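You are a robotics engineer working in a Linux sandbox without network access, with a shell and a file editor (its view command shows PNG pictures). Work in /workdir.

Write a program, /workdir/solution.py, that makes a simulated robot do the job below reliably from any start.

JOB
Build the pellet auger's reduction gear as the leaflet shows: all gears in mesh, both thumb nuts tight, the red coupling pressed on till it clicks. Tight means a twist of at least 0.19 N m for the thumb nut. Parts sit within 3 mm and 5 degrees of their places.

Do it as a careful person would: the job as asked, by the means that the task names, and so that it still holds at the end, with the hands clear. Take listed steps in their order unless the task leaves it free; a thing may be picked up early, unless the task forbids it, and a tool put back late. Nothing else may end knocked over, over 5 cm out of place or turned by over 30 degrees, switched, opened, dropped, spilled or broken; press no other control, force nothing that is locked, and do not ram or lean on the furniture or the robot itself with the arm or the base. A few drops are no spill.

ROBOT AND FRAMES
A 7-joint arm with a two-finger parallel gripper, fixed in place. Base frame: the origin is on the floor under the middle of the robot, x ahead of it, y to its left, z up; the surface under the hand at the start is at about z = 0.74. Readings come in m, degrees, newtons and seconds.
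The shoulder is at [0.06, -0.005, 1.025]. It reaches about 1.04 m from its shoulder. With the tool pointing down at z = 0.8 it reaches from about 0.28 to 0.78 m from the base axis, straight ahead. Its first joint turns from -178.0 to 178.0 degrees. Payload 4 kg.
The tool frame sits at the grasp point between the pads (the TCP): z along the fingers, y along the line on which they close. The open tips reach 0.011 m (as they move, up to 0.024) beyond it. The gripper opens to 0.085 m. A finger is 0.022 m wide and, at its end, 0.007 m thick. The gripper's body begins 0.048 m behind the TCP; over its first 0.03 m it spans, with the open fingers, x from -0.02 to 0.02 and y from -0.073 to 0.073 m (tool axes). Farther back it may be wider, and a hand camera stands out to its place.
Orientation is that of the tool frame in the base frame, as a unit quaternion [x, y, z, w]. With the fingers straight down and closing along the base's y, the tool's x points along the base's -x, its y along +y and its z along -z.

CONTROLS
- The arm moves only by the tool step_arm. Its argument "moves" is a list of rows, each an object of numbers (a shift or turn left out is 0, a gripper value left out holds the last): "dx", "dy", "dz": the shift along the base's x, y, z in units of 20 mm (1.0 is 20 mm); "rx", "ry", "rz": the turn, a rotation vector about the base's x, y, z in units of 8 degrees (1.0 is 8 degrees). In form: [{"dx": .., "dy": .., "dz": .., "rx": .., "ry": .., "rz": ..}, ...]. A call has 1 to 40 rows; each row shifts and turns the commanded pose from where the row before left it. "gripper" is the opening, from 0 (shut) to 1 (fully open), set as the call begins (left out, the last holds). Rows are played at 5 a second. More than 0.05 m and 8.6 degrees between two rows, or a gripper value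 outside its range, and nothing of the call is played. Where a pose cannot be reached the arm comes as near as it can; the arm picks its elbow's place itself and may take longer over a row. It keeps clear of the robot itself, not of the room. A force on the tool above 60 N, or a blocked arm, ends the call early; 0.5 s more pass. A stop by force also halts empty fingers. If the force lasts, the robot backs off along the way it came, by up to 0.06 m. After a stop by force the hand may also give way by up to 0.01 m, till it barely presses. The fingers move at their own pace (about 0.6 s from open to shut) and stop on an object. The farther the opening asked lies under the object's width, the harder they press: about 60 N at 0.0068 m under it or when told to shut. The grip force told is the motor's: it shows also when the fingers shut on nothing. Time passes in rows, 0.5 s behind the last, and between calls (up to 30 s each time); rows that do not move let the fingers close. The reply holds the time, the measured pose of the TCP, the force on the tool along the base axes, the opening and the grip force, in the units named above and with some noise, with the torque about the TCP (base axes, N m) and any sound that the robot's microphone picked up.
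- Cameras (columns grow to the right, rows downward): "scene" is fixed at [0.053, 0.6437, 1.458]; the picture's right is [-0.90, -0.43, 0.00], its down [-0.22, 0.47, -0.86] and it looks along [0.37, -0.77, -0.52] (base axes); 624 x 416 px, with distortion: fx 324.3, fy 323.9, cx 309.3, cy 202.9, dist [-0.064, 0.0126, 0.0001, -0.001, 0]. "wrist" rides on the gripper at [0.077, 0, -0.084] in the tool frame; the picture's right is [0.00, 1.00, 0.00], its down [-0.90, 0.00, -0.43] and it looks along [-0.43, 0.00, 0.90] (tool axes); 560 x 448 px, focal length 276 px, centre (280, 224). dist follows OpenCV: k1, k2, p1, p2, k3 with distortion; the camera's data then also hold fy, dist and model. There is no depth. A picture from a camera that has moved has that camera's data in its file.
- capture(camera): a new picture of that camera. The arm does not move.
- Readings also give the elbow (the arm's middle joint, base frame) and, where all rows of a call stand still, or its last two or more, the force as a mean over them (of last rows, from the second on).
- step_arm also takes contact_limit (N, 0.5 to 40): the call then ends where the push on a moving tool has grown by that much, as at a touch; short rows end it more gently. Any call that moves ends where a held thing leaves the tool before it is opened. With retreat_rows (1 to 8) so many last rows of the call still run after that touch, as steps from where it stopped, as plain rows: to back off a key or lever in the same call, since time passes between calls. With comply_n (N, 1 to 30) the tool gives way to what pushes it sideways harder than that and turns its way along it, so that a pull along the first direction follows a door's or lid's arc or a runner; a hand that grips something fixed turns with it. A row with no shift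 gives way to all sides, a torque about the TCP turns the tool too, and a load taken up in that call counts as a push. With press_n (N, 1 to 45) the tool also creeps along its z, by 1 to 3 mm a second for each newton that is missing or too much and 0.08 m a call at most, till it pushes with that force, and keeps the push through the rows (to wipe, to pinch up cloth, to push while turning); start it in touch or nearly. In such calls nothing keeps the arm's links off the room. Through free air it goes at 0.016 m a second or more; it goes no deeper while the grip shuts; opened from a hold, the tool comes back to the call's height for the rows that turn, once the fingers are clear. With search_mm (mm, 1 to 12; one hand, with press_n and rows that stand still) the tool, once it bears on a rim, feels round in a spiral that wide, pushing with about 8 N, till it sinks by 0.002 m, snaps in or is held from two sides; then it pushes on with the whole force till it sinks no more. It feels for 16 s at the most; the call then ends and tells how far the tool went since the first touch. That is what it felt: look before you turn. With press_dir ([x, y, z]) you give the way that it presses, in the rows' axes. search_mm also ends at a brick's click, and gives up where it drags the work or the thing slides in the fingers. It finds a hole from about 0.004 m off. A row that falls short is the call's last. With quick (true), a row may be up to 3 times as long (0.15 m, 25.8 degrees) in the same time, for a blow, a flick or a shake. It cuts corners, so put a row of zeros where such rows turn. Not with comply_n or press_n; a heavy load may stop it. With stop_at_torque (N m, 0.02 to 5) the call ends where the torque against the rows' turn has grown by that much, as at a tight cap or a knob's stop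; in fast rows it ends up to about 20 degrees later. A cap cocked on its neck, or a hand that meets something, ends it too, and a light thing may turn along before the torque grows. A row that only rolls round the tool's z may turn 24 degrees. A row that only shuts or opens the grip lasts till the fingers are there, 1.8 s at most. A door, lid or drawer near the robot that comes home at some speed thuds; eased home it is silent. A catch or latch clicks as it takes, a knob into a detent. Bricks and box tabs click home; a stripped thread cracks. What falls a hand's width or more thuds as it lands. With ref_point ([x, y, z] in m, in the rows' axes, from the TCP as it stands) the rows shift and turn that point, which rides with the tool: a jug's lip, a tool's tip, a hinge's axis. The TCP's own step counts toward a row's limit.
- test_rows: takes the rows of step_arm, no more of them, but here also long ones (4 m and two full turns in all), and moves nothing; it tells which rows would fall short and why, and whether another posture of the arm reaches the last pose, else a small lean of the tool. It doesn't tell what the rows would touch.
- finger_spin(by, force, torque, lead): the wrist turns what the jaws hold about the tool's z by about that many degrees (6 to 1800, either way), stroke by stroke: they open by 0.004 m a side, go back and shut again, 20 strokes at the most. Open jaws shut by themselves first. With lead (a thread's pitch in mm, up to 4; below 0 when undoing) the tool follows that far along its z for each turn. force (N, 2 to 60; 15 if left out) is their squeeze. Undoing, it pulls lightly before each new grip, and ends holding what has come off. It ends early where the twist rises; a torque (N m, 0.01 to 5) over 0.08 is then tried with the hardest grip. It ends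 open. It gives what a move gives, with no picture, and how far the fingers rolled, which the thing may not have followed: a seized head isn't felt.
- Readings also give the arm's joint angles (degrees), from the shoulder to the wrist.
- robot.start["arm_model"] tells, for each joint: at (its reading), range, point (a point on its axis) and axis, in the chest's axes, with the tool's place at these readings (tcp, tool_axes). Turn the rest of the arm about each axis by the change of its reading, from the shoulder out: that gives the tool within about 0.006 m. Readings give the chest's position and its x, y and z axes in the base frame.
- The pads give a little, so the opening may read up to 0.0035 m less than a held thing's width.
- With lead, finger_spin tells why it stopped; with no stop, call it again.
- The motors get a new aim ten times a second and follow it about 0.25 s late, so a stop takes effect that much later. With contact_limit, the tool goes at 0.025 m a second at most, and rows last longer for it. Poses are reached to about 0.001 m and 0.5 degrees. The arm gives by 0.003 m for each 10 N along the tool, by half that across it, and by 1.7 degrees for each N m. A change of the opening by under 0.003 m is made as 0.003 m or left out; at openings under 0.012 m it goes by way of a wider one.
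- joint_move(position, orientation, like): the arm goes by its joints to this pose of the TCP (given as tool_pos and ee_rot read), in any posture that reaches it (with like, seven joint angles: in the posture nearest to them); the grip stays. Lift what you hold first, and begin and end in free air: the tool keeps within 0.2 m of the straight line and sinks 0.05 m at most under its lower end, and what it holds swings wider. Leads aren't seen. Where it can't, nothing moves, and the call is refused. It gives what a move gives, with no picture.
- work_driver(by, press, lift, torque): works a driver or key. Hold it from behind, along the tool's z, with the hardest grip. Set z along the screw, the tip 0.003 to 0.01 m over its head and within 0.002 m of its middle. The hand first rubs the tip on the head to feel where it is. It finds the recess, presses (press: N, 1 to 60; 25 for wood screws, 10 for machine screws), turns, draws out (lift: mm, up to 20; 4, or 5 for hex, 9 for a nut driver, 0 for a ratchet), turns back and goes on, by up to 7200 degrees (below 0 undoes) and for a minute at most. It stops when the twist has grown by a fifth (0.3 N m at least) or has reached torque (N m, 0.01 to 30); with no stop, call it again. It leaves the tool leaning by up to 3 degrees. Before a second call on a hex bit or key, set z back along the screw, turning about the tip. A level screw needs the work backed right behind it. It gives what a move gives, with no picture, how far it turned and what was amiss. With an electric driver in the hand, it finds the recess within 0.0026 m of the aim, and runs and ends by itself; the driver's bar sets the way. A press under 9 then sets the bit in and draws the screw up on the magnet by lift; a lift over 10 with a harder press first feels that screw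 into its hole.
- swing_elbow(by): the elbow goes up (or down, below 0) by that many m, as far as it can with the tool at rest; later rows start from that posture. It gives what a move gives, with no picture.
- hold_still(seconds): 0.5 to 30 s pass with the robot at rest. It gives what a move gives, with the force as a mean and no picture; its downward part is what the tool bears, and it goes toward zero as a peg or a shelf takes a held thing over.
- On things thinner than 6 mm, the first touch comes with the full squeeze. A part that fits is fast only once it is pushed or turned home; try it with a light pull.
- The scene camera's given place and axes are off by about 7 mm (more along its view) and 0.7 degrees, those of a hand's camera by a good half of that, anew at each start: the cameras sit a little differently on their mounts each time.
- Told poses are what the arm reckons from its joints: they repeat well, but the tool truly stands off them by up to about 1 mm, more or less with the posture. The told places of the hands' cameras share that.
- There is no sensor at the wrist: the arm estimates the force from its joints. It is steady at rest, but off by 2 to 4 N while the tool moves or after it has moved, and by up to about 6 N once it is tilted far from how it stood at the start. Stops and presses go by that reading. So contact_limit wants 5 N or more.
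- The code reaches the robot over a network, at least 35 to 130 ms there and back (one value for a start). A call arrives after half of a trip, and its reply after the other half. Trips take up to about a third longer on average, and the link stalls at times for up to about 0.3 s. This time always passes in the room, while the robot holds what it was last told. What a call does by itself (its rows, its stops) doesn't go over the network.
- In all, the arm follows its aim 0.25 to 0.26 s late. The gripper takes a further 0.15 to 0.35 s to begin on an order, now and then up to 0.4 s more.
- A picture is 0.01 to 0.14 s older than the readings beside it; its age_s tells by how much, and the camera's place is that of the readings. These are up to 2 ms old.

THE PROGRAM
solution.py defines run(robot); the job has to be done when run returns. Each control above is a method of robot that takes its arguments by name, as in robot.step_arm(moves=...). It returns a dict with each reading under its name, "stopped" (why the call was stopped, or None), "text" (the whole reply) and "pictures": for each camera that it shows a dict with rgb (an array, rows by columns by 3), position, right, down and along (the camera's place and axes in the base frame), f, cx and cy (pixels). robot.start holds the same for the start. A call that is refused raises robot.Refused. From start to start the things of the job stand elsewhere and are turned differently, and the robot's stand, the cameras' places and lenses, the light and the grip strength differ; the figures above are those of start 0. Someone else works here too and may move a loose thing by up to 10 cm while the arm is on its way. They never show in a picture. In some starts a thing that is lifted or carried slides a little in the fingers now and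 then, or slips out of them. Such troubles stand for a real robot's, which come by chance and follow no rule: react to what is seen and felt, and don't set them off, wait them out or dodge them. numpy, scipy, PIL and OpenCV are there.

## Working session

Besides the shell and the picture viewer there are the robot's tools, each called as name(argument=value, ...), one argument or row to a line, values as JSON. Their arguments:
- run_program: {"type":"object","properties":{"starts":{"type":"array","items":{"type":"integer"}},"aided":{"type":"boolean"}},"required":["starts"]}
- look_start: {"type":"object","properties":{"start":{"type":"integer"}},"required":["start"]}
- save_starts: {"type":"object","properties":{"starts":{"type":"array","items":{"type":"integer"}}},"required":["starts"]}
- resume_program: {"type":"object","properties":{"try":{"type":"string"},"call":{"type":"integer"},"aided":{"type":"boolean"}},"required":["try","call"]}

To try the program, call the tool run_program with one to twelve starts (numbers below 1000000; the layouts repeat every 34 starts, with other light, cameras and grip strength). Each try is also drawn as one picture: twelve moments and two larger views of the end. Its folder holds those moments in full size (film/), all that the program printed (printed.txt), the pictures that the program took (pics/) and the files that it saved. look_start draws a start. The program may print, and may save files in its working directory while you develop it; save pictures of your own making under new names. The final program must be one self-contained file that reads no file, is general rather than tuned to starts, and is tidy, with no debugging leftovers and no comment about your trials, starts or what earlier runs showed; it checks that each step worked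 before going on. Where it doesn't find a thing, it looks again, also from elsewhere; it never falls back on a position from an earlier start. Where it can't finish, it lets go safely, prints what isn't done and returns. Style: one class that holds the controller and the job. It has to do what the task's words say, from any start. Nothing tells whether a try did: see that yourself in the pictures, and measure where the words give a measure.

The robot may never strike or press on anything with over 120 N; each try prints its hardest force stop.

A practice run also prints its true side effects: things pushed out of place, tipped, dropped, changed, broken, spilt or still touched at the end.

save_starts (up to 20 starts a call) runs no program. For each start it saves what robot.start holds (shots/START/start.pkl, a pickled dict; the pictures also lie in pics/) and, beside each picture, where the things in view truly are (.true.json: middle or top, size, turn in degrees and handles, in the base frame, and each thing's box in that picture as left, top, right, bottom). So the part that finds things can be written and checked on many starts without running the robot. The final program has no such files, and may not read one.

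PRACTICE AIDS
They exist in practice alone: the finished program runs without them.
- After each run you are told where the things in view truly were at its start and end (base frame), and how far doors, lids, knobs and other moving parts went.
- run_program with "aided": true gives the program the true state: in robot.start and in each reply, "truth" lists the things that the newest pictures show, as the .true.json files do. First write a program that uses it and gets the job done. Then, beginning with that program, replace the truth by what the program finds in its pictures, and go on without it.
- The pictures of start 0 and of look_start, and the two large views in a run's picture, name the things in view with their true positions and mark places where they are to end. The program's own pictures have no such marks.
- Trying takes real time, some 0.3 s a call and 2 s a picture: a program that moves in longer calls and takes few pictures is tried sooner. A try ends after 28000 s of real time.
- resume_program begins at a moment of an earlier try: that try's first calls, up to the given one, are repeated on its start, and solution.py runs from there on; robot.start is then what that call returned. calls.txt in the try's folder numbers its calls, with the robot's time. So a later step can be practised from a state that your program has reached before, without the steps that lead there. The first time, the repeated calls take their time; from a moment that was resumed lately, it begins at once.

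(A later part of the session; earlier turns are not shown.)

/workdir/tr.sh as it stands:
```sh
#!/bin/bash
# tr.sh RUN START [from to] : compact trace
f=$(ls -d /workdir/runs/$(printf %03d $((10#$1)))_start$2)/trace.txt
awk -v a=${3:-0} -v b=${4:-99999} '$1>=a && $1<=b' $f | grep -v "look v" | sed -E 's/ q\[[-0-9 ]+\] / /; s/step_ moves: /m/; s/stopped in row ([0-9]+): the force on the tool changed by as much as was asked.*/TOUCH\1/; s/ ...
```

```bash
cd /workdir && cat src/job.py | sed -n 1,420p
```

```text
# ------------------------------------------------------------------------------------------------
# The job
# ------------------------------------------------------------------------------------------------

def step(kind, x, seat, mouth, skew, fall, shaft=0, teeth=0, tight=False):
    """A step of the leaflet; lengths are in mm, in the frame of the base.

    The part goes in at x. Its underside meets its hole or shaft at the height mouth and ends at
    seat; at the height teeth, a gear's teeth meet its neighbour's. It may be held up to skew
    degrees off its axis and let go up to fall above its seat. shaft is the width of what stands
    out of it then; tight tells that it has to be pressed on.
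    """
    return Record(kind=kind, x=x, seat=seat, mouth=mouth, skew=skew, fall=fall, shaft=shaft,
                  teeth=teeth, tight=tight)


STEPS = [
    step('pin', -19.2, 6, 16, 50, 1),
    step('pin', 19.2, 6, 16, 50, 1),
    step('bearing', -57.5, 11, 16, 0, 2.7, tight=True),
    step('bearing', 57.5, 11, 16, 0, 2.7, tight=True),
    step('short spacer', 19.2, 16, 63, 50, 38, shaft=8),
    step('wheel', -57.5, 10.5, 19, 50, 1),
    step('double gear', -19.2, 16, 63, 30, 1, shaft=8, teeth=29),
    step('short spacer', -19.2, 43, 63, 50, 12, shaft=8),
    step('double gear', 19.2, 29, 63, 30, 1, shaft=8, teeth=41),
    step('long spacer', -111, 16, 79, 50, 45, shaft=8),
    step('long spacer', 111, 16, 79, 50, 45, shaft=8),
    step('pinion', 57.5, 11.5, 19, 50, 1, teeth=22.5),
    step('plate', 0, 57, 79, 20, 1),
    step('bearing', -57.5, 62, 87, 0, 6, shaft=9.7, tight=True),
    step('bearing', 57.5, 62, 81.5, 0, 6, shaft=9.7, tight=True),
    step('nut', -111, 67, 79, 0, 1),
    step('nut', 111, 67, 79, 0, 1),
    step('coupling', -57.5, 72.5, 87, 0, 1, tight=True),
]
ATTEMPTS = 10
LONGEST_JOB = 7000
NUT_TORQUE = 0.28
# The tries at pressing a part home: the force, and how far the hand works to and fro (m).
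PUSHES = ((38, 0), (38, 0.0015), (52, 0.0015), (52, 0.0025))
FULL_OPENING = 0.085
CAMERA = np.array([0.077, 0, -0.085])
WORK_MIDDLE, WORK_HALF = (0.4, 0.15), 0.85
# The rings of a survey: the camera's distance, height and tilt, and its azimuths about the base.
RINGS = ((0.34, 1.04, 8, range(-60, 61, 24)), (0.46, 1.06, 20, range(60, -61, -24)),
         (0.60, 1.06, 20, range(-60, 61, 20)), (0.72, 1.13, 30, range(55, -56, -22)))


class Setback(Exception):
    """An attempt has gone wrong; the message says what was seen or felt."""


class GearJob:
    """The controller of the arm, what is known of the table, and the job."""

    def __init__(self, robot):
        self.robot = robot
        self.mount = np.zeros(6)
        self.tone = self.base = self.leaflet = self.floor_plan = None
        self.fixtures, self.loose, self.phantoms, self.tried = [], [], [], []
        self.done = 0
        self.held = None
        self.clicked = False
        self.note(robot.start)
        self.aim = self.tool

    # The arm ------------------------------------------------------------------------------------

    def note(self, reply):
        self.tool = pose(reply['tool_pos'], Rotation.from_quat(reply['ee_rot']).as_matrix())
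        self.time, self.opening, self.joints = reply['time'], reply['gripper_width'], reply['joint angles']
        self.force = np.array(reply.get('mean force', reply['ft_force']))
        self.stopped = reply['stopped'] or ''
        self.clicked |= any(sound in reply['text'] for sound in ('click', 'snap'))

    def call(self, name, **arguments):
        """Runs a control, and checks that a held part is still held as it was."""
        try:
            self.note(getattr(self.robot, name)(**arguments))
        except self.robot.Refused as refusal:
            raise Setback(f'{name} was refused: {refusal}') from refusal
        self.aim = self.tool
        if self.held and ('left the tool' in self.stopped or self.opening < self.held.width - 0.004):
            raise Setback(f'the {self.held.kind} slipped from the fingers')

    def follow(self, poses, stride=0.04, still=0, **options):
        """Moves the tool in straight lines through poses; a stop ends it."""
        rows, last = [], self.aim
        for goal in poses:
            shift = goal.p - last.p
            spin = Rotation.from_matrix(goal.R @ last.R.T).as_rotvec(degrees=True)
            count = int(max(np.linalg.norm(shift) / stride, np.linalg.norm(spin) / 8.4)) + 1
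            values = (np.r_[shift / 0.02, spin / 8] / count).tolist()
            rows += [dict(zip(('dx', 'dy', 'dz', 'rx', 'ry', 'rz'), values))] * count
            last = goal
        rows += [{'dz': 0}] * still
        for first in range(0, len(rows), 40):
            self.call('step_arm', moves=rows[first:first + 40], **options)
            if self.stopped:
                return
        if self.is_at(last, 0.0012, 1):
            self.aim = pose(0.7 * last.p + 0.3 * self.tool.p, self.tool.R)

    def is_at(self, goal, shift, degrees):
        return (np.linalg.norm(goal.p - self.tool.p) < shift
                and np.degrees(Rotation.from_matrix(goal.R @ self.tool.R.T).magnitude()) < degrees)

    def grip(self, opening):
        self.follow([], still=1, gripper=min(1, opening / FULL_OPENING))

    def rise(self, by, **options):
        self.follow([raised(self.aim, by)], **{'stride': 0.015, **options})

    def touch(self, goal, stride=0.0025, limit=6):
        """Moves gently toward a goal; tells whether something was touched."""
        self.follow([goal], stride, contact_limit=limit)
        return bool(self.stopped)

    def travel(self, goal, opening=None, exact=True):
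        """Goes to a pose over everything that is known; if not exact, as near above it as is clear."""
        options = {} if opening is None else {'gripper': min(1, opening / FULL_OPENING)}
        if abs(self.joints[2]) > 55 or abs(self.joints[4]) > 115:
            self.unwind(bearing_of(self.tool.p)[1])
        leaning = exact and angle(goal.R[:, 2], -UP) > 25
        self.lift_elbow(leaning)
        points = hand_points(round(max(self.opening, opening or 0) / MM))
        if self.held:
            points = np.vstack([points, spread(self.held, skin(self.held.kind)[::7])])
        ground = self.ground(0.016)
        if not exact:
            goal = raised(goal, max(0, clash(ground, spread(goal, points)) + 0.012))
        poses = route(self.aim, self.joints[4] + self.joints[6], goal, points, ground)
        self.follow(poses, 0.033 if self.held else 0.045, still=2, **options)
        self.lift_elbow(leaning and not self.stopped)
        for _ in range(2):
            if exact and not self.stopped and self.is_at(goal, 0.03, 15) and not self.is_at(goal, 0.002, 1.5):
                self.follow([goal], 0.015, still=2)
        if self.stopped:
            raise Setback(f'the arm was stopped on its way: {self.stopped}')
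        if exact and not self.is_at(goal, 0.004, 3):
            raise Setback('the arm fell short of a pose')

    def lift_elbow(self, needed=True):
        """Brings the elbow back over the arm, where the plans expect it."""
        if needed and abs(self.joints[2]) > 18:
            self.call('swing_elbow', by=0.3)

    def unwind(self, azimuth):
        """Brings the arm, high over the table, into its plain posture.

        Where a joint at its end bars the way up, the hand first turns toward plumb.
        """
        for _ in range(6):
            self.rise(max(0, 1.0 - self.tool.p[2]), stride=0.03)
            if self.tool.p[2] > 0.99:
                break
            self.lift_elbow()
            out, toward = bearing_of(self.tool.p)
            shift = turn('z', toward) @ [np.clip(0.5 - out, -0.03, 0.03) * (self.tool.p[2] > 0.86), 0, 0.005]
            lean = Rotation.align_vectors(-UP, self.tool.R[:, 2])[0].as_rotvec()
            self.follow([pose(self.tool.p + shift, Rotation.from_rotvec(lean / 3).as_matrix() @ self.tool.R)])
        with suppress(self.robot.Refused):
            self.note(self.robot.joint_move(
                position=(SHOULDER + turn('z', azimuth) @ [0.45, 0, 0]).tolist(),
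                orientation=Rotation.from_matrix(pointing(azimuth, 0)).as_quat().tolist(),
                like=[-azimuth, 15, 0, 95, 0, 70, 0]))
        self.aim = self.tool

    def push(self, lowest, most, sway=0):
        """Presses straight down till the force is most or the tool is at the height lowest.

        The arm gives way sideways under the load; each short stroke takes that back. With sway,
        the strokes work to and fro by so much, to free what jams. Gives the height reached.
        """
        line, rest, sent, level = self.tool.p, self.force, np.zeros(3), self.tool.p[2]
        for count in range(40):
            load = self.force - rest
            if load[2] > most or level < lowest:
                break
            side = line - self.tool.p + 0.00015 * np.sign(load) * np.maximum(abs(load) - 2, 0)
            stroke = np.r_[np.clip(0.8 * side[:2], -0.002, 0.002),
                           -np.clip(0.0003 * (most + 1 - load[2]), 0.0005, 0.0012 if sway else 0.0025)]
            stroke += turn('z', 120 * count)[0] * sway
            sent += stroke
            self.call('step_arm', moves=[dict(zip(('dx', 'dy', 'dz'), (stroke / 0.02).tolist())), {'dz': 0}])
            level = min(level, self.tool.p[2])
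            if self.stopped:
                return level
        self.aim = pose(line + sent, self.tool.R)
        self.follow([pose([*line[:2], level + 0.0005], self.tool.R)], 0.004, still=1)
        return level

    # What is known ------------------------------------------------------------------------------

    def slot(self, task, z=None):
        """A step's part on the base: in its seat, or at height z above it."""
        return thing(task.kind, local(self.base, task.x, 0, task.seat if z is None else z), self.base.R)

    def assembly(self):
        return [self.base] + [self.slot(task) for task in STEPS[:self.done]] if self.base else []

    def known(self, but=None):
        return self.assembly() + self.fixtures + [part for part in self.loose if part is not but]

    def ground(self, margin, but=None):
        if self.floor_plan is None:
            self.floor_plan = patch(WORK_MIDDLE, WORK_HALF, 0.002, self.leaflet)
        return relief(self.floor_plan, self.known(but), margin)

    def missing(self):
        needed = Counter(task.kind for task in STEPS[self.done:])
        return list((needed - Counter(part.kind for part in self.loose)).elements())

    def forget(self, parts):
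        self.loose = [part for part in self.loose if not any(part is other for other in parts)]

    # Looking ------------------------------------------------------------------------------------

    def look(self):
        picture = self.robot.capture(camera='wrist')['pictures']['wrist']
        return make_view(picture, self.tool, self.opening, self.mount)

    def look_from(self, tools):
        """Views from poses of the tool, with the hand open."""
        views = []
        for tool in tools:
            self.travel(tool, FULL_OPENING, exact=False)
            views.append(self.look())
        if self.base is None:
            self.tone = find_tone(views)
        for view in views:
            read_view(view, self.tone)
        return views

    def look_round(self, rings, azimuth):
        return self.look_from(
            pose(SHOULDER * [1, 1, 0] + turn('z', azimuth + a) @ ([out, 0, z] - pointing(0, tilt) @ CAMERA),
                 pointing(azimuth + a, tilt)) for out, z, tilt, azimuths in rings for a in azimuths)

    def look_at(self, point, away=0.115, sides=((0, -0.06), (0, 0.06))):
        """Views of a point from some way off, shifted out and sideways."""
        out, azimuth = bearing_of(point)
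        axes = pointing(azimuth, np.clip((out - 0.55) * 110, 0, 35))
        tools = [pose(point - axes[:, 2] * away + turn('z', azimuth) @ [max(ahead - 0.02, 0.23 - out), side, 0],
                      axes) for ahead, side in sides]
        if np.linalg.norm(tools[0].p - self.tool.p) > np.linalg.norm(tools[-1].p - self.tool.p):
            tools.reverse()
        return self.look_from(tools)

    def explain(self, views):
        for view in views:
            paint(view, sheet_of(self.leaflet) + self.known())

    def find_base(self, views, area):
        """Finds the base afresh, with whatever is already built on it."""
        for view in views:
            paint(view, sheet_of(self.leaflet))
        found = []
        for base in find_slabs('base', views, area, 3):
            near = [view for end in (-110, 110) for view in nearest_views(views, local(base, end, 0, 16))]
            if refine(base, near, FLAT, reaches=(12, 8, 6, 4, 3, 2, 1.5, 1)).match > 0.2 and face_label(base, near):
                found.append(base)
        self.base = max(found, key=lambda base: base.match, default=self.base)
        return bool(found)

    def check_base(self, views, others=()):
        """Corrects the base's place by new views; False if it isn't where it was."""
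        base = thing('base', self.base.p, self.base.R)
        refine(base, views, FLAT * [0.3, 0.3, 1, 1, 1, 0.3], self.assembly()[1:] + list(others),
               reaches=(6, 4, 3, 2, 1.5, 1))
        if base.match > 0.3:
            self.base = base
        return base.match > 0.3

    def check_plate(self, views, point):
        """Corrects the place of a loose plate near a point, if the views show enough of it."""
        for plate in self.loose:
            if plate.kind == 'plate' and np.linalg.norm(plate.p - point) < 0.2:
                seen = refine(thing('plate', plate.p, plate.R), views, FLAT, self.known(but=plate),
                              reaches=(10, 8, 6, 4, 3, 2, 1.5, 1))
                if seen.match > 0.45:
                    plate.p, plate.R = seen.p, seen.R

    def find_missing(self, views, area, hints=(), least=SURE):
        if 'plate' in self.missing():
            self.explain(views)
            ground = relief(area, self.fixtures, area.step)
            self.loose += [bed_down(plate, ground) for plate in find_plate(views, area, self.known())]
        self.explain(views)
        wanted = [kind for kind in self.missing() if kind != 'plate']
        self.loose += find_parts(wanted, views, area, self.known(), hints, least)

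    def survey(self, shift=0):
        """Looks over the whole table and finds everything on it anew."""
        whole = patch(WORK_MIDDLE, WORK_HALF, 0.005, self.leaflet)
        first, views = self.base is None, []
        if first:
            views = self.look_round([(0.55, 1.1, 15, (-10, 20, 50)), (0.42, 1.1, 8, (35, 0))], shift)
            if not self.find_base(views, whole):
                raise Setback('the base is not in sight')
        views += self.look_round(RINGS, bearing_of(self.base.p)[1] + shift)
        self.leaflet, self.floor_plan = find_leaflet(views, whole) or self.leaflet, None
        whole = patch(WORK_MIDDLE, WORK_HALF, 0.005, self.leaflet)
        if first:
            self.calibrate(views)
        elif not self.check_base(nearest_views(views, self.base.p, 6)):
            self.find_base(views, whole)
        hints, self.fixtures, self.loose = [part for part in self.loose if part.kind != 'plate'], [], []
        self.explain(views)
        for board in find_slabs('board', views, whole, 2):
            refine(board, nearest_views(views, board.p, 8), FLAT, reaches=(8, 6, 4, 3, 2, 1.5, 1))
            self.fixtures += [board] + find_fixtures(board, views)
        for holder in self.fixtures:
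            if holder.kind == 'pin holder' and 'pin' in self.missing():
                self.loose += find_pin(holder, views)
        area = patch(WORK_MIDDLE, WORK_HALF, 0.003, self.leaflet)
        area.free &= hull(area, self.known(), self.leaflet, 0.3 if shift else 0.13)
        for place in self.phantoms:
            row, column = cell(area, place)
            area.free[row - 4:row + 5, column - 4:column + 5] = False
        self.find_missing(views, area, hints, LIKELY)

    def calibrate(self, views):
        """Finds how the camera sits on the hand, from views of the base from all sides."""
        out, azimuth = bearing_of(self.base.p)
        over = SHOULDER * [1, 1, 0] + turn('z', azimuth) @ [min(out - 0.04, 0.62), 0, 0.905]
        views += self.look_from(pose(over, pointing(azimuth + roll, tilt))
                                for roll, tilt in ((100, 0), (50, 20), (-50, -15), (-100, 0)))
        refine(self.base, nearest_views(views, self.base.p, 10), FLAT,
               reaches=(12, 8, 6, 4, 3, 2, 1.5, 1, 1), mount=self.mount)
        for view in views:
            place_view(view, self.mount)

    def inspect(self, part):
        """Looks closely at a part and its neighbours; gives the part as it lies now, or None."""
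        centre = middle(part)
        if part.kind == 'plate':
            views = self.look_at(centre, 0.17, ((0, -0.1), (0.05, 0), (0, 0.1)))
            near = [other for other in self.loose if np.linalg.norm(middle(other) - centre) < 0.15]
        else:
            views = self.look_at(centre)
            near = [other for other in self.loose if np.linalg.norm(middle(other) - centre) < 0.06
                    and other.kind != 'plate']
            self.check_plate(views, centre)
        self.forget(near)
        for holder in self.fixtures:
            if holder.kind == 'pin holder' and any(
                    other.kind == 'pin' and np.linalg.norm(other.p - holder.p) < 0.006 for other in near):
                self.loose += find_pin(holder, views)
        self.find_missing(views, patch(centre, 0.2 if part.kind == 'plate' else 0.13, 0.002, self.leaflet),
                          [other for other in near if other.kind != 'plate'])
        again = [other for other in self.loose if other.kind == part.kind
                 and np.linalg.norm(middle(other) - centre) < 0.03]
        if not again:
            self.phantoms.append(centre)
            return None
        part = min(again, key=lambda other: np.linalg.norm(middle(other) - centre))
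        return part if part.kind == 'plate' else self.study(part, views)

    def study(self, part, views):
        """Makes sure of a round part's pose; a tilted one is looked at from two more sides."""
        if not is_plumb(part):
            views = views + self.look_at(middle(part), sides=((-0.055, 0), (0.06, 0)))
        self.forget([part])
        ground = relief(patch(part.p, 0.1, 0.002), self.known(), 0.002)
        if not is_plumb(part):
            self.explain(views)
            axes = [part.R @ turn('z', around) @ turn('y', 28) @ UP for around in range(0, 360, 45)]
            if abs(part.R[2, 2]) < 0.6:
                axes += [turn('z', around)[0] for around in range(0, 360, 30)]
            part = settle([swung(part, axis) for axis in [*axes, -part.R[:, 2], part.R[:, 2]]],
                          views, self.known(), ground)
        self.loose.append(bed_down(part, ground))
        return part

    def search_near(self, point):
        """Looks from higher up at everything round a point."""
        point = np.r_[point[:2], TABLE + 0.02]
        views = self.look_at(point, 0.2, ((-0.05, -0.12), (0.06, -0.04), (-0.05, 0.04), (0.06, 0.12)))
        area = patch(point, 0.26, 0.003, self.leaflet)
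        if np.linalg.norm(self.base.p - point) < 0.2 and not self.check_base(views):
            self.find_base(views, area)
        self.check_plate(views, point)
        self.find_missing(views, area, least=LIKELY)

    def search(self, kind):
        """Surveys the table from other places till a part shows; it may be under the plate."""
        for shift in (10, -8, 4):
            self.survey(shift)
            if any(part.kind == kind for part in self.loose):
                return
            self.phantoms = []
            for plate in [part for part in self.loose if part.kind == 'plate']:
                self.uncover(plate)
                if any(part.kind == kind for part in self.loose):
                    return
        raise Setback(f'no {kind} is in sight')

    def choose(self, kind):
        """A part of a kind, looked at closely; one that lies on the base or the plate comes first."""
        self.forget([part for part in self.loose if part.kind == kind
                     and sum(np.linalg.norm(middle(part) - place) < 0.012 for place in self.phantoms) > 1])
        for _ in range(6):
            if not any(part.kind == kind for part in self.loose):
                self.search(kind)
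            slabs = [self.base] + [part for part in self.loose if part.kind == 'plate']
            part = min((part for part in self.loose if part.kind == kind), key=lambda part: (
                not any(lies_on(part, slab) for slab in slabs), np.linalg.norm(part.p - self.base.p)))
            seen = self.inspect(part)
            if seen:
                return seen
            if kind in self.missing():
                self.search_near(part.p)
        raise Setback(f'no {kind} is where it seemed to be')

    # Picking up and setting down ----------------------------------------------------------------
```

```bash
cd /workdir && cat src/job.py | sed -n 421,790p
```

```text
    def plan(self, part, goals, skew, fall):
        others = self.ground(0.002, but=part), self.ground(0.006, but=part)
        return plan_carry(part, goals, (self.ground(0.002), others[1]), others, skew, fall, self.tried)

    def pick(self, part, plan):
        """Takes a part with the planned grip, after a last look from just above it."""
        self.tried += [plan.tool, tool_for(plan.goal, plan.held)]
        top = spread(part, skin(part.kind))[:, 2].max()
        hover = max(0.03, top + 0.012 - spread(plan.tool, UP * 0.024)[2])
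        self.travel(raised(plan.tool, hover), plan.held.width + ROOM)
        others = [other for other in self.known(but=part) if np.linalg.norm(other.p - part.p) < 0.2]
        seen = refine(thing(part.kind, part.p, part.R), [self.look()], [0.001, 0.001] + [1e-4] * 4, others,
                      reaches=(3, 2, 1.5, 1))
        shift = middle(seen) - middle(part)
        self.forget([part])
        if seen.match < 0.2 or np.linalg.norm(shift) > 0.004:
            self.phantoms.append(middle(part))
            raise Setback(f'the {part.kind} is no longer where it was')
        grasp = pose(plan.tool.p + shift, plan.tool.R)
        self.follow([raised(grasp, hover - 0.004)])
        if self.touch(grasp, 0.005, 8) and self.tool.p[2] > grasp.p[2] + 0.0015:
            raise Setback(f'the hand met something on its way to the {part.kind}')
        self.follow([grasp], still=1)
        short = (grasp.p - self.tool.p) @ grasp.R * [1, 0, 1]
        self.grip(0)
        if abs(self.opening - plan.held.width) > 0.003:
            self.phantoms.append(middle(part))
            raise Setback(f'the fingers did not close on the {part.kind}')
        self.held = Record(**{**vars(plan.held), 'p': plan.held.p + short})
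        self.held.imprint = imprint(self.held, self.look(), [item for item in others if 'holder' in item.kind])
        self.rise(0.02, stride=0.005)
        self.rise(0.025, still=1)
        self.check_hold()

    def check_hold(self):
        """Sees whether the held part has slid in the fingers; tells whether the arm moved for that.

        Edges behind the part can feign a slide, so one has to show from two more places.
        """
        views, start, before = [self.look()], self.aim, self.held
        self.held = fit_held(before, views)
        if self.held is before:
            return False
        for side in (-0.06, 0.06):
            self.travel(pose(start.p + self.base.R @ [0, side, 0.05], start.R), exact=False)
            views.append(self.look())
        self.held = fit_held(before, views)
        return True

    def bring(self, goal):
        """Brings the held part to a pose, however it sits in the fingers by then."""
        self.travel(tool_for(goal, self.held))
        if self.check_hold():
            self.travel(tool_for(goal, self.held))

    def let_go(self):
        """Opens the fingers where they are and takes them straight up."""
        width, self.held = self.opening, None
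        self.grip(width + 0.008)

    def set_down(self, goal):
        """Sets the held part down by touch; gives it as it should then lie."""
        self.bring(raised(goal, 0.025))
        tool = tool_for(goal, self.held)
        self.follow([raised(tool, 0.008)], 0.01)
        self.touch(raised(tool, -0.008), 0.002, 5)
        part = carried(self.tool, self.held)
        self.let_go()
        self.rise(0.02, stride=0.006)
        self.loose.append(part)
        return part

    def set_aside(self, part, avoid=()):
        """Moves a part to a free spot, as nearly upright as one carry can make it."""
        ground = relief(self.floor_plan, self.known(but=part) + list(avoid), 0.004)
        goals = rest_goals(part, ground, hull(ground, self.known(but=part)[:1] + self.fixtures, self.leaflet, 0))
        plan = self.plan(part, goals, 180, 0.003)
        if plan:
            self.pick(part, plan)
            return self.set_down(plan.goal)
        return None

    def drag(self, part):
        """Draws a part that is hemmed in into the open; gives it as it should then lie, or None."""
        plan = plan_drag(part, relief(patch(middle(part), 0.2, MM, self.leaflet), self.known(but=part), MM))
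        if not plan:
            return None
        self.grip(0)
        self.travel(raised(plan.tool, 0.015))
        if self.touch(raised(plan.tool, -0.007), 0.0015):
            start = raised(self.aim, -0.002)
            self.follow([start, pose(start.p + plan.stroke, start.R)], 0.002, still=2, contact_limit=25)
            part.p = part.p + plan.shift
        self.rise(0.02, stride=0.004)
        return part

    def clear(self, parts):
        """Moves parts out of the way; tells whether there were any."""
        for part in parts:
            part = self.inspect(part) if any(part is other for other in self.loose) else None
            if part:
                self.set_aside(part, avoid=[part])
        return bool(parts)

    def uncover(self, plate):
        """Moves the plate off what it may hide, and looks there."""
        self.clear([part for part in self.loose if lies_on(part, plate)])
        self.clear([part for part in self.loose if part.kind == 'plate'])
        self.search_near(plate.p)

    def fetch(self, task):
        """Takes a part for a step, with a grip by which it can be fitted; gives the plan."""
        part, moved = self.choose(task.kind), None
        for _ in range(6):
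            slabs = [self.base] + [part] * (task.kind == 'plate')
            if self.clear([other for other in self.loose if other is not part
                           and any(lies_on(other, slab) for slab in slabs)]):
                part = self.choose(task.kind)
                continue
            turns = range(0, 360, 180 if task.kind == 'plate' else 15)
            goals = [Record(p=self.slot(task).p, R=self.base.R @ turn('z', spin), spin=spin, cost=0)
                     for spin in turns]
            plan = self.plan(part, goals, task.skew, task.fall * MM)
            if plan:
                self.pick(part, plan)
                return plan
            no_room_at_slot = moved and part.R[2, 2] > 0.98
            moved = None if no_room_at_slot else self.set_aside(part) or self.drag(part)
            if not moved:
                crowded = middle(self.slot(task) if no_room_at_slot else part)
                gaps = [(np.linalg.norm(spread(other, skin(other.kind)) - crowded, axis=1).min(), other)
                        for other in self.loose if other is not part]
                self.clear([other for gap, other in sorted(gaps, key=FIRST)[:1] if gap < 0.13])
            part = (moved and self.inspect(moved)) or self.choose(task.kind)
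        raise Setback(f'the {task.kind} cannot be gripped in a way that fits')

    # Fitting ------------------------------------------------------------------------------------

    def over_slot(self, task, plan, z):
        """The tool's pose with the held part's underside at height z over a step's place."""
        return tool_for(pose(self.slot(task, z).p, self.base.R @ turn('z', plan.goal.spin)), self.held)

    def level(self):
        """The height (mm) of the held part's underside in the base's frame."""
        return (spread(self.tool, self.held.p)[2] - self.base.p[2]) / MM

    def drift(self, task):
        """How far the held part is to the side of a step's place."""
        return (spread(self.tool, self.held.p) - self.slot(task).p) * [1, 1, 0]

    def line_up(self, task, plan):
        """Brings the held part just over its place, correcting both by what the camera sees.

        The plate would hide the base, so it is first held to one side.
        """
        wide = task.kind == 'plate'
        top = max(task.mouth + 8 * wide, task.teeth + 2)
        over = carried(self.over_slot(task, plan, top + 22), self.held)
        goals = [pose(over.p + self.base.R[:, 1] * side * wide, over.R) for side in (-0.07, 0.07)]
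        self.bring(min(goals, key=lambda goal: strain(tool_for(goal, self.held))))
        for z, hidden_by_it in ((top + 7, False), (top + 3, wide)):
            if not hidden_by_it and not self.check_base([self.look()], [carried(self.tool, self.held)]):
                raise Setback('the base is no longer where it was')
            self.follow([self.over_slot(task, plan, z)], 0.012, still=2, contact_limit=8)

    def feel(self, **options):
        """Presses the held part down lightly, and lets the arm feel for the way in."""
        self.call('step_arm', moves=[{'dz': 0}] * 8, press_n=9, press_dir=[0, 0, -1], **options)

    def next_tooth(self, degrees):
        """Lifts the held gear off its neighbour's teeth, and turns it about its own axis."""
        lifted = raised(self.aim, 0.0035)
        part = carried(lifted, self.held)
        self.follow([lifted, tool_for(pose(part.p, turn('z', degrees) @ part.R), self.held)])

    def remedies(self, task, z):
        """What to try, in turn, for a part that has stopped at the height z."""
        spiral = partial(self.feel, search_mm=2 if task.seat < 12 and task.tight else 4)
        give_way = partial(self.feel, comply_n=2)
        turns = [partial(self.next_tooth, degrees) for degrees in (11, -22, 16.5, -11, 22)]
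        if task.teeth and -2.2 < z - task.teeth < 4:
            return turns + [spiral]
        if z > task.mouth - 4 and task.kind != 'plate':
            return [spiral] + turns[:2] * (task.kind == 'pinion')
        return [give_way, spiral, give_way]

    def lower(self, task, plan):
        """Lowers the held part into its place; tells whether it is far enough in to go on.

        If the part seems to have slid, the hand still goes as deep as planned, or till it touches.
        """
        floor, stuck, remedies = task.seat + plan.lift / MM, np.inf, []
        beyond = 1.5 + max(0, self.tool.R[2] @ (plan.held.p - self.held.p)) / MM
        enough = task.mouth - 1.5 if task.tight else task.mouth - 2.7 if task.kind == 'nut' else floor + 2.5
        while True:
            self.touch(raised(self.aim, -max(self.level() - floor + beyond, 10 * (self.force[2] > 4)) * MM))
            if np.linalg.norm(self.drift(task)) > 0.006:
                return False
            if self.level() < enough:
                return True
            if self.level() < stuck - 2:
                stuck, remedies = self.level(), self.remedies(task, self.level())
            if not remedies:
                return stuck < (task.teeth or task.mouth) - 4
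            remedies.pop(0)()

    def insert(self, task):
        """Fetches a step's part and puts it in as far as the fingers can follow; gives its height."""
        plan = self.fetch(task)
        for _ in range(3):
            self.line_up(task, plan)
            if self.lower(task, plan):
                break
            self.rise((max(task.mouth, task.teeth) + 12 - self.level()) * MM, stride=0.005)
        else:
            raise Setback(f'the {task.kind} does not go in')
        if task.tight and task.seat > 12:
            self.push(self.over_slot(task, plan, task.seat + plan.lift / MM + 1).p[2], 25)
        self.base = thing('base', self.base.p + self.drift(task), self.base.R)
        z = max(self.level(), task.seat)
        self.let_go()
        return z

    def hover(self, task, z, opening):
        """Brings the finger tips, pointing down, to the height z over a step's place."""
        goals = [pose(self.slot(task, z).p + UP * finger_reach(opening), self.base.R @ pointing(spin, 0))
                 for spin in (0, 180)]
        goal = min(goals, key=strain)
        if angle(self.tool.R[:, 2], -UP) < 2 and np.linalg.norm((goal.p - self.tool.p)[:2]) < 0.005:
            goal.R = pointing(heading(self.tool.R[:, 0]), 0)
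            self.rise(max(0, goal.p[2] - self.aim.p[2]), stride=0.01)
            self.grip(opening)
            self.follow([goal], 0.01, still=1)
        else:
            self.rise(0.02, stride=0.01)
            self.travel(raised(goal, 0.02))
            self.grip(opening)
            self.follow([goal], 0.01, still=1)

    def press_home(self, task, z, force, sway):
        """Presses a part, now at the height z, down with the finger tips; gives its height after."""
        opening = task.shaft * MM + 0.003 if task.shaft else 0
        self.hover(task, z + height(task.kind) / MM + 6, opening)
        home = self.slot(task).p[2] + height(task.kind) + finger_reach(opening)
        self.touch(pose([*self.aim.p[:2], home - 0.004], self.aim.R))
        return task.seat + (self.push(home - 0.004, force if task.tight else 20, sway) - home) / MM

    def tighten(self, task):
        """Spins a nut down its stud, till it has twice held the twist."""
        held = 0
        for _ in range(14):
            self.hover(task, task.seat + 6, 0.034)
            self.call('finger_spin', by=900, force=15, torque=NUT_TORQUE, lead=1.25)
            if self.opening < 0.02:
                raise Setback('the fingers find no nut on the stud')
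            held = held + 1 if 'twist' in self.stopped else 0
            if held == 2:
                return
        raise Setback('the nut does not come tight')

    def fit_in_place(self, task, views):
        """The height over its place at which a step's part best fits some views, and how well."""
        self.check_base(views, [self.slot(task)])
        self.explain(views)
        part = find_on_axis(self.slot(task), task.mouth + 2 - task.seat, views, self.assembly())
        return (part.p - self.base.p)[2] / MM, part.quality

    def seen_height(self, task):
        """The height at which the camera finds a step's part over its place, or None.

        One view can't tell a pin in its hole from one that stands beside it, nearer to the camera.
        """
        top = self.slot(task).p[2] + height(task.kind) + finger_reach(self.opening)
        self.travel(pose([*self.aim.p[:2], max(self.aim.p[2], top + 0.025)], self.aim.R), exact=False)
        self.grip(max(0.05, self.opening))
        if task.kind != 'pin':
            z, quality = self.fit_in_place(task, [read_view(self.look(), self.tone)])
            if quality > 0.9 and z < task.seat + 1.8:
                return z
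        z, quality = self.fit_in_place(task, self.look_at(middle(self.slot(task)), 0.12))
        return z if quality > (0.8 if task.kind == 'pin' else 0.6) else None

    def bring_home(self, task, z):
        """Takes a part that stands at the height z over its place home; tells whether it sits.

        What has to be pressed on is measured by touch, the rest by the camera.
        """
        if task.kind == 'nut':
            self.tighten(task)
        for force, sway in PUSHES:
            if task.tight or (sway and task.kind != 'nut'):
                z = self.press_home(task, z, force, sway)
            if not task.tight:
                z = self.seen_height(task)
            if z is None or z < task.seat - 2.3:
                return False
            if z < task.seat + (1.2 if task.tight else 1.8) and (self.clicked or task.kind != 'coupling'):
                break
        return z < task.seat + 2.2

    def attempt(self, task, again):
        """One attempt at a step. After a setback, the part may lie in its place or near the hand."""
        if again:
            place, empty = self.tool.p + self.tool.R[:, 2] * 0.02, self.free_hand()
            if empty and self.fixtures and np.linalg.norm((place - self.slot(task).p)[:2]) < 0.12:
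                z = self.seen_height(task)
                if z is not None and self.bring_home(task, z):
                    self.forget([part for part in self.loose if np.linalg.norm(part.p - self.slot(task).p) < 0.03])
                    return
            if self.tool.p[2] < place[2] + 0.04:
                self.unwind(bearing_of(place)[1])
            if self.fixtures:
                self.search_near(place)
        if not self.fixtures:
            self.unwind(0)
            self.survey((0, -15, 15, -30, 30)[again % 5])
        self.clicked = False
        if not self.bring_home(task, self.insert(task)):
            raise Setback(f'the {task.kind} does not sit in its place')

    def free_hand(self):
        """Takes the hand up, or sets a part that it still holds down; tells whether it was empty."""
        held, self.held = self.held, None
        if held:
            self.follow([], still=3)
        if not held or self.opening < 0.004:
            self.grip(self.opening + 0.008)
            self.rise(0.04)
            return True
        self.held = Record(**{**vars(held), 'width': self.opening})
        self.rise(0.03, stride=0.006)
        part, ground = carried(self.tool, held), self.ground(0.004)
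        goals = rest_goals(part, ground, hull(ground, [self.base] + self.fixtures, self.leaflet, 0))
        if not goals:
            raise Setback(f'there is no free spot for the {part.kind}')
        self.set_down(min(goals, key=lambda goal: goal.cost + strain(tool_for(goal, held))))
        return False

    def run(self):
        setbacks = 0
        while self.done < len(STEPS) and setbacks < ATTEMPTS and self.time < LONGEST_JOB:
            try:
                self.attempt(STEPS[self.done], setbacks)
                self.done, self.tried, setbacks = self.done + 1, [], 0
            except Setback as setback:
                print(f'Step {self.done + 1}: {setback}.')
                setbacks += 1
        self.finish()

    def finish(self):
        """Leaves the hand empty and clear of the work, and says how far the job has come."""
        for _ in range(3):
            try:
                self.free_hand()
                azimuth = bearing_of(self.tool.p)[1]
                self.travel(pose(SHOULDER + turn('z', azimuth) @ [0.45, 0, 0], pointing(azimuth, 0)), exact=False)
                break
            except Setback as setback:
                print(f'While clearing the hand: {setback}.')
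        left = [task.kind for task in STEPS[self.done:]]
        print(f'Not fitted: {", ".join(left)}.' if left else 'The reduction gear is built.')


def run(robot):
    GearJob(robot).run()
```

```bash
cd /workdir && W=200 ./tr.sh 32 140 560 790 | head -120; awk '{ if (length($0) > 100) c++; if (length($0) > m) m = length($0) } END { print c, m }' gear.py
```

```text
 561.1   .378 m11, g: 1 p[.2524 .3914 .8802] e[.2 .1 -.8] .4 F[.6 1.8 -.1] w.0848 
 563.8   .380 m10, g: 1 p[.1379 .4279 .8804] e[-.2 -.6 -.6] .2 F[-.6 1. .1] w.0848 
 563.8   find_parts [double gear] -> [<double gear [.2013 .4289 .7528] t1 m.65 q1.79>]
 563.8   study <double gear [.2013 .4289 .7528] t1 m.65 q1.79>
 563.8   study -> <double gear [.2013 .4289 .7521] t1 m.65 q1.79>
 563.8  inspect -> <double gear [.2013 .4289 .7521] t1 m.65 q1.79>
 563.8  plan  -> <plan c.11 skew0 tilt1 held[0. 0. 34.6] w58 lift.0 q[103. -1. 37. 1.] goal[.471 .3531 .756] gt0 q[84. -0. 48. 63.]>
 563.8  pick <double gear [.2013 .4289 .7521] t1 m.65 q1.79>
 566.9   .382 m8, g: .8 p[.2018 .4289 .8164] e[.1 -.1 -.3] .2 F[-1.9 .9 1.1] w.068 
 567.8   .384 m1 p[.2014 .4283 .8122] e[-.4 .1 -.5] .2 F[-1.7 2. 1.3] w.068 
 569.5   .385 m6, cl: 8 p[.2018 .428 .7868] e[-0. -.2 .1] .2 F[-.4 1. 2.3] w.068 
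 570.5   .386 m2 p[.2019 .4283 .7865] e[.1 .1 -.2] .7 F[-1.5 -.2 2.] w.068 
 572.3   .387 m1, g: .0 p[.202 .4283 .7866] F[-1.4 -.2 2.] w.0577 
 574.0   .389 m5 p[.2019 .4288 .8075] e[0. .5 .9] .1 L33.2 F[-.6 1.6 -.8] w.0577 
 575.2   .390 m3 p[.2018 .4287 .8317] e[-.1 .3 -.2] .0 L57.4 F[-.6 .7 -1.7] w.0577 
 575.2   check_hold 
 575.2    fit_held [v125] -> <held double gear [-.1 0. 34.4] a-.0 m.86>
 575.2   check_hold -> False
 575.2  line_up 
 578.8   .392 m15 p[.4711 .3529 .8588] e[.1 -.3 -.6] .3 L84.4 F[-2. .7 1.2] w.0577 
 578.8   check_hold 
 578.8    fit_held [v126] -> <held double gear [-.1 0. 34.4] a-.0 m.62>
 578.8   check_hold -> False
 578.8   check_base [v127] -> True <base [.4843 .3397 .74] t0 y-45.7 m.57>
 580.6   .395 m4, cl: 8 p[.4703 .3529 .845] e[-.5 -.7 .6] .3 L70.6 F[-.4 .9 .9] w.0577 
 580.6   check_base [v128] -> True <base [.4842 .3396 .74] t0 y-45.7 m.57>
 581.9   .397 m3, cl: 8 p[.4707 .3534 .8402] e[-.1 -.1 -.2] .2 L65.9 F[-2. 1.6 .7] w.0577 
 581.9  lower 
 586.6   .398 m21, cl: 6 p[.4706 .3532 .7905] e[-.2 -.2 1.5] .1 L16.1 F[-.4 .4 3.5] w.0577 
 586.6  lower -> True
 587.8  .399 m1, g: .77 p[.4705 .3533 .7897] F[-0. .8 1.9] w.0664 
 587.8  bring_home 16.15
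 587.8   seen_height 
 589.6    .400 m6 p[.4707 .3533 .8249] e[.1 .1 -.6] .0 F[-2.4 1.4 -.2] w.0664 
 590.3    .401 m1, g: .78 p[.4707 .3533 .8249] F[-2.4 1.6 0.] w.0664 
 590.3    check_base [v129] -> True <base [.4847 .3391 .74] t0 y-45.8 m.59>
 590.3    find_on_axis [v129] -> <double gear [.4709 .353 .7555] t0 m.58 q1.08>
 590.3   seen_height -> 15.47
 590.3  bring_home -> True
 590.3 attempt <short spacer -19.2 43> 0
 590.3  inspect <short spacer [.7044 -.0104 .7538] t0 m.66 q2.23>
 595.2   .403 m20, g: 1 p[.6644 .05 .8734] e[.2 .1 0.] .2 F[-1.5 .4 -.4] w.0851 
 597.7   .405 m9, g: 1 p[.6633 -.0701 .873] e[.1 -0. -.4] .2 F[-1.6 .7 .9] w.0851 
 597.7   find_parts [short spacer,long spacer] -> [<long spacer [.7493 -.0364 .7414] t0 m.76 q2.47>,<short spacer [.7042 -.0103 .753] t1 m.63 q2.03>]
 597.7   study <short spacer [.7042 -.0103 .753] t1 m.63 q2.03>
 597.7   study -> <short spacer [.7042 -.0103 .7521] t1 m.63 q2.03>
 597.7  inspect -> <short spacer [.7042 -.0103 .7521] t1 m.63 q2.03>
 597.7  plan  -> <plan c.26 skew0 tilt1 held[-0. -0. 25.6] w15 lift.0 q[57. 1. 62. -57.] goal[.4713 .3528 .783] gt0 q[83. -0. 51. 33.]>
 597.7  pick <short spacer [.7042 -.0103 .7521] t1 m.63 q2.03>
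 602.4   .407 m13, g: .29 p[.7042 -.0096 .8071] e[-0. .4 -.6] .4 F[-1. 1.1 2.3] w.0244 
 603.3   .409 m1 p[.7035 -.0092 .8036] e[-.5 .2 -.1] .3 F[-.6 -.2 1.3] w.0244 
 605.0   .410 m6, cl: 8 p[.7039 -.0092 .7775] e[-.1 .2 -.2] .3 F[-.5 1.2 1.7] w.0244 
 606.0   .411 m2 p[.704 -.0093 .7779] e[0. .1 .2] .3 F[-1.6 .3 1.6] w.0244 
 607.2   .412 m1, g: .0 p[.704 -.0093 .7779] F[-1.5 .3 1.6] w.0143 
 608.8   .414 m5 p[.7039 -.0092 .7987] e[-.1 .1 .9] .0 L32.9 F[-1.5 .7 -.7] w.0143 
 610.0   .415 m3 p[.7036 -.0093 .8228] e[-.4 -0. -.3] .0 L57.0 F[-.8 1.5 -.2] w.0143 
 610.0   check_hold 
 610.0    fit_held [v134] -> <held short spacer [0. 0. 25.8] a-.0 m.84>
 610.0   check_hold -> False
 610.0  line_up 
 613.5   .417 m23 p[.5666 .2678 .857] e[95.3 -85. 6.2] 40.5 L91.2 F[-.3 1.5 .7] w.0 heard: thud | stopped in row 15: the held thing left the tool; the commanded pose is now the measured one
 613.5   !! the short spacer slipped from the fingers
 613.5 attempt <short spacer -19.2 43> 1
 613.5  free_hand 
 614.7   .418 m3 p[.5666 .2679 .8571] F[-.8 .7 -.6] w.0 
 615.9   .419 m1, g: .09 p[.5666 .268 .8571] F[-1. .6 -.8] w.0081 
 617.0   .420 m3 p[.5659 .2675 .8966] e[-.7 -.4 -.5] .1 F[-.9 1.2 -1.4] w.0081 
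 617.0  free_hand -> True
 617.0  search_near [.5667 .2676 .837]
 619.4   .421 m9, g: 1 p[.5363 .3875 .9599] e[-.2 -.1 .1] .2 F[0. .2 -.2] w.0848 
 621.8   .423 m9, g: 1 p[.4779 .2651 .9597] e[.3 .1 -.1] .4 F[-.4 1.2 1.2] w.0848 
 624.3   .425 m9, g: 1 p[.6128 .2463 .96] e[.5 -.4 .2] .2 F[-1.3 -0. -.1] w.0848 
 626.7   .427 m9, g: 1 p[.5534 .1242 .9604] e[0. .1 .6] .2 F[0. .9 -.1] w.0848 
 626.7   check_base [v135,v136,v137,v138] -> True <base [.4836 .3404 .74] t0 y-45.9 m.65>
 626.7   find_parts [short spacer] -> [<short spacer [.6583 .2811 .7504] t90 m.60 q1.74>] cpu1.3
 626.7  loose [<plate [.4019 .2281 .74] t0 y162.7 m.57>,<double gear [.5591 .0486 .7409] t0 m.64 q1.79>,<bearing [.8327 .1472 .7527] t0 m.74 q2.40>,<bearing [.849 .2051 .7523] t0 m.75 q2.25>,<coupling
 626.7  inspect <short spacer [.6583 .2811 .7504] t90 m.60 q1.74>
 631.3   .429 m10, g: 1 p[.6444 .2135 .8626] e[-.2 -.1 .1] .4 F[-1.2 .4 1.3] w.0848 
 633.7   .431 m9, g: 1 p[.592 .3219 .8626] e[.1 .4 .1] .3 F[-1.8 .2 .1] w.0848 
 633.7   find_parts [short spacer] -> [<short spacer [.6577 .2809 .7486] t90 m.60 q1.80>]
 633.7   study <short spacer [.6577 .2809 .7486] t90 m.60 q1.80>
 636.0    .433 m7, g: 1 p[.5686 .2434 .8605] e[0. .2 -.2] .1 F[-2.1 2.1 -.1] w.0848 
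 638.2    .435 m8, g: 1 p[.6721 .2937 .8604] e[.2 0. -.3] .1 F[-2.2 1.3 1.5] w.0848 
 638.2   study -> <short spacer [.6577 .2811 .7474] t90 m.64 q1.90>
 638.2  inspect -> <short spacer [.6577 .2811 .7474] t90 m.64 q1.90> cpu1.1
 638.2  plan  -> None
 638.2  set_aside <short spacer [.6577 .2811 .7474] t90 m.64 q1.90>
 638.2   plan  -> None
 638.2  drag <short spacer [.6577 .2811 .7474] t90 m.64 q1.90>
 641.1   .437 m1, g: .0 p[.6721 .2937 .8606] F[-2.5 1.5 2.1] w.0 
 644.8   .438 m16 p[.6648 .2815 .7936] e[.4 -.3 -.3] .3 F[-2. 1.4 1.1] w.0 
 648.3   .439 m15, cl: 6 p[.6659 .2818 .7786] e[1.5 -0. 6.7] .3 F[-.9 .1 .8] w.0 TOUCH15
 653.1   .440 m21, cl: 25 p[.6434 .304 .7778] e[.1 -.4 1.2] .4 F[.6 -2.6 2.8] w.0 
 654.9   .441 m6 p[.6432 .3035 .7961] e[-.2 -.5 -1.7] .2 F[-2.7 .3 -.9] w.0 
 654.9  drag -> <short spacer [.6479 .3015 .7474] t90 m.64 q1.90>
 654.9  inspect <short spacer [.6479 .3015 .7474] t90 m.64 q1.90>
 658.6   .442 m16, g: 1 p[.6363 .2341 .8601] e[-.6 .6 .6] .3 F[-.5 1. .4] w.0848 
 660.9   .444 m8, g: 1 p[.5801 .3398 .8598] e[-.5 .3 .3] .1 F[-1.2 .5 .2] w.0848 
 660.9   find_parts [short spacer] -> [<short spacer [.6444 .2956 .7487] t90 m.62 q1.91>]
 660.9   study <short spacer [.6444 .2956 .7487] t90 m.62 q1.91>
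 663.4    .446 m7, g: 1 p[.6594 .3095 .861] e[-.1 .2 -.1] .3 F[-1.3 .9 -.4] w.0848 
 665.6    .448 m8, g: 1 p[.5575 .2557 .8614] e[-.2 -.2 .3] .1 F[-1.3 1. -.4] w.0848 
 665.6   study -> <short spacer [.6444 .2955 .7474] t90 m.62 q1.89>
 665.6  inspect -> <short spacer [.6444 .2955 .7474] t90 m.62 q1.89> cpu1.2
 665.6  plan  -> <plan c5.30 skew40 tilt50 held[-1.2 -0. 26.2] w15 lift6.1 q[85. -77. 49. 135.] goal[.4703 .3542 .783] gt0 q[98. -59. 48. -47.]>
 665.6  pick <short spacer [.6444 .2955 .7474] t90 m.62 q1.89>
 671.0   .450 m17, g: .29 p[.6428 .2894 .7952] e[-.5 0. 0.] .2 F[-1.1 2.9 1.8] w.0252 
 674.5   .451 swing by: .3 p[.6426 .2896 .7951] F[.1 2. 1.1] w.0252 out of reach, approached as far as the arm can: row 1
 675.3   .453 m1 p[.6438 .2892 .7906] e[.8 .2 -.5] .5 F[-2.4 2.2 2.] w.0252 
 677.1   .454 m6, cl: 8 p[.643 .2884 .7653] e[-0. -.6 .2] .5 F[-1.4 2.6 2.5] w.0252 
 678.0   .455 m2 p[.6438 .2893 .7655] e[.8 .3 .4] .4 F[-1.8 1.7 1.6] w.0252 
 679.2   .456 m1, g: .0 p[.6438 .2892 .7655] F[-1.7 1.8 1.6] w.0148 
 680.9   .458 m5 p[.6435 .2893 .7856] e[.1 .2 .3] .1 L27.5 F[-.6 2.5 -1.8] w.0148 
 682.0   .459 m3 p[.6436 .289 .8103] e[.2 -.2 -.1] .1 L52.2 F[-2.3 1.9 -1.6] w.0148 
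 682.0   check_hold 
 682.0    fit_held [v149] -> <held short spacer [-1.8 -0. 26.] a40.0 m.77>
 682.0   check_hold -> False
 682.0  line_up 
 688.1   .461 m27 p[.4746 .3365 .843] e[-.1 -.1 -.8] .6 L84.3 F[-1. 2.3 1.2] w.0148 
 688.1   check_hold 
98 116
```

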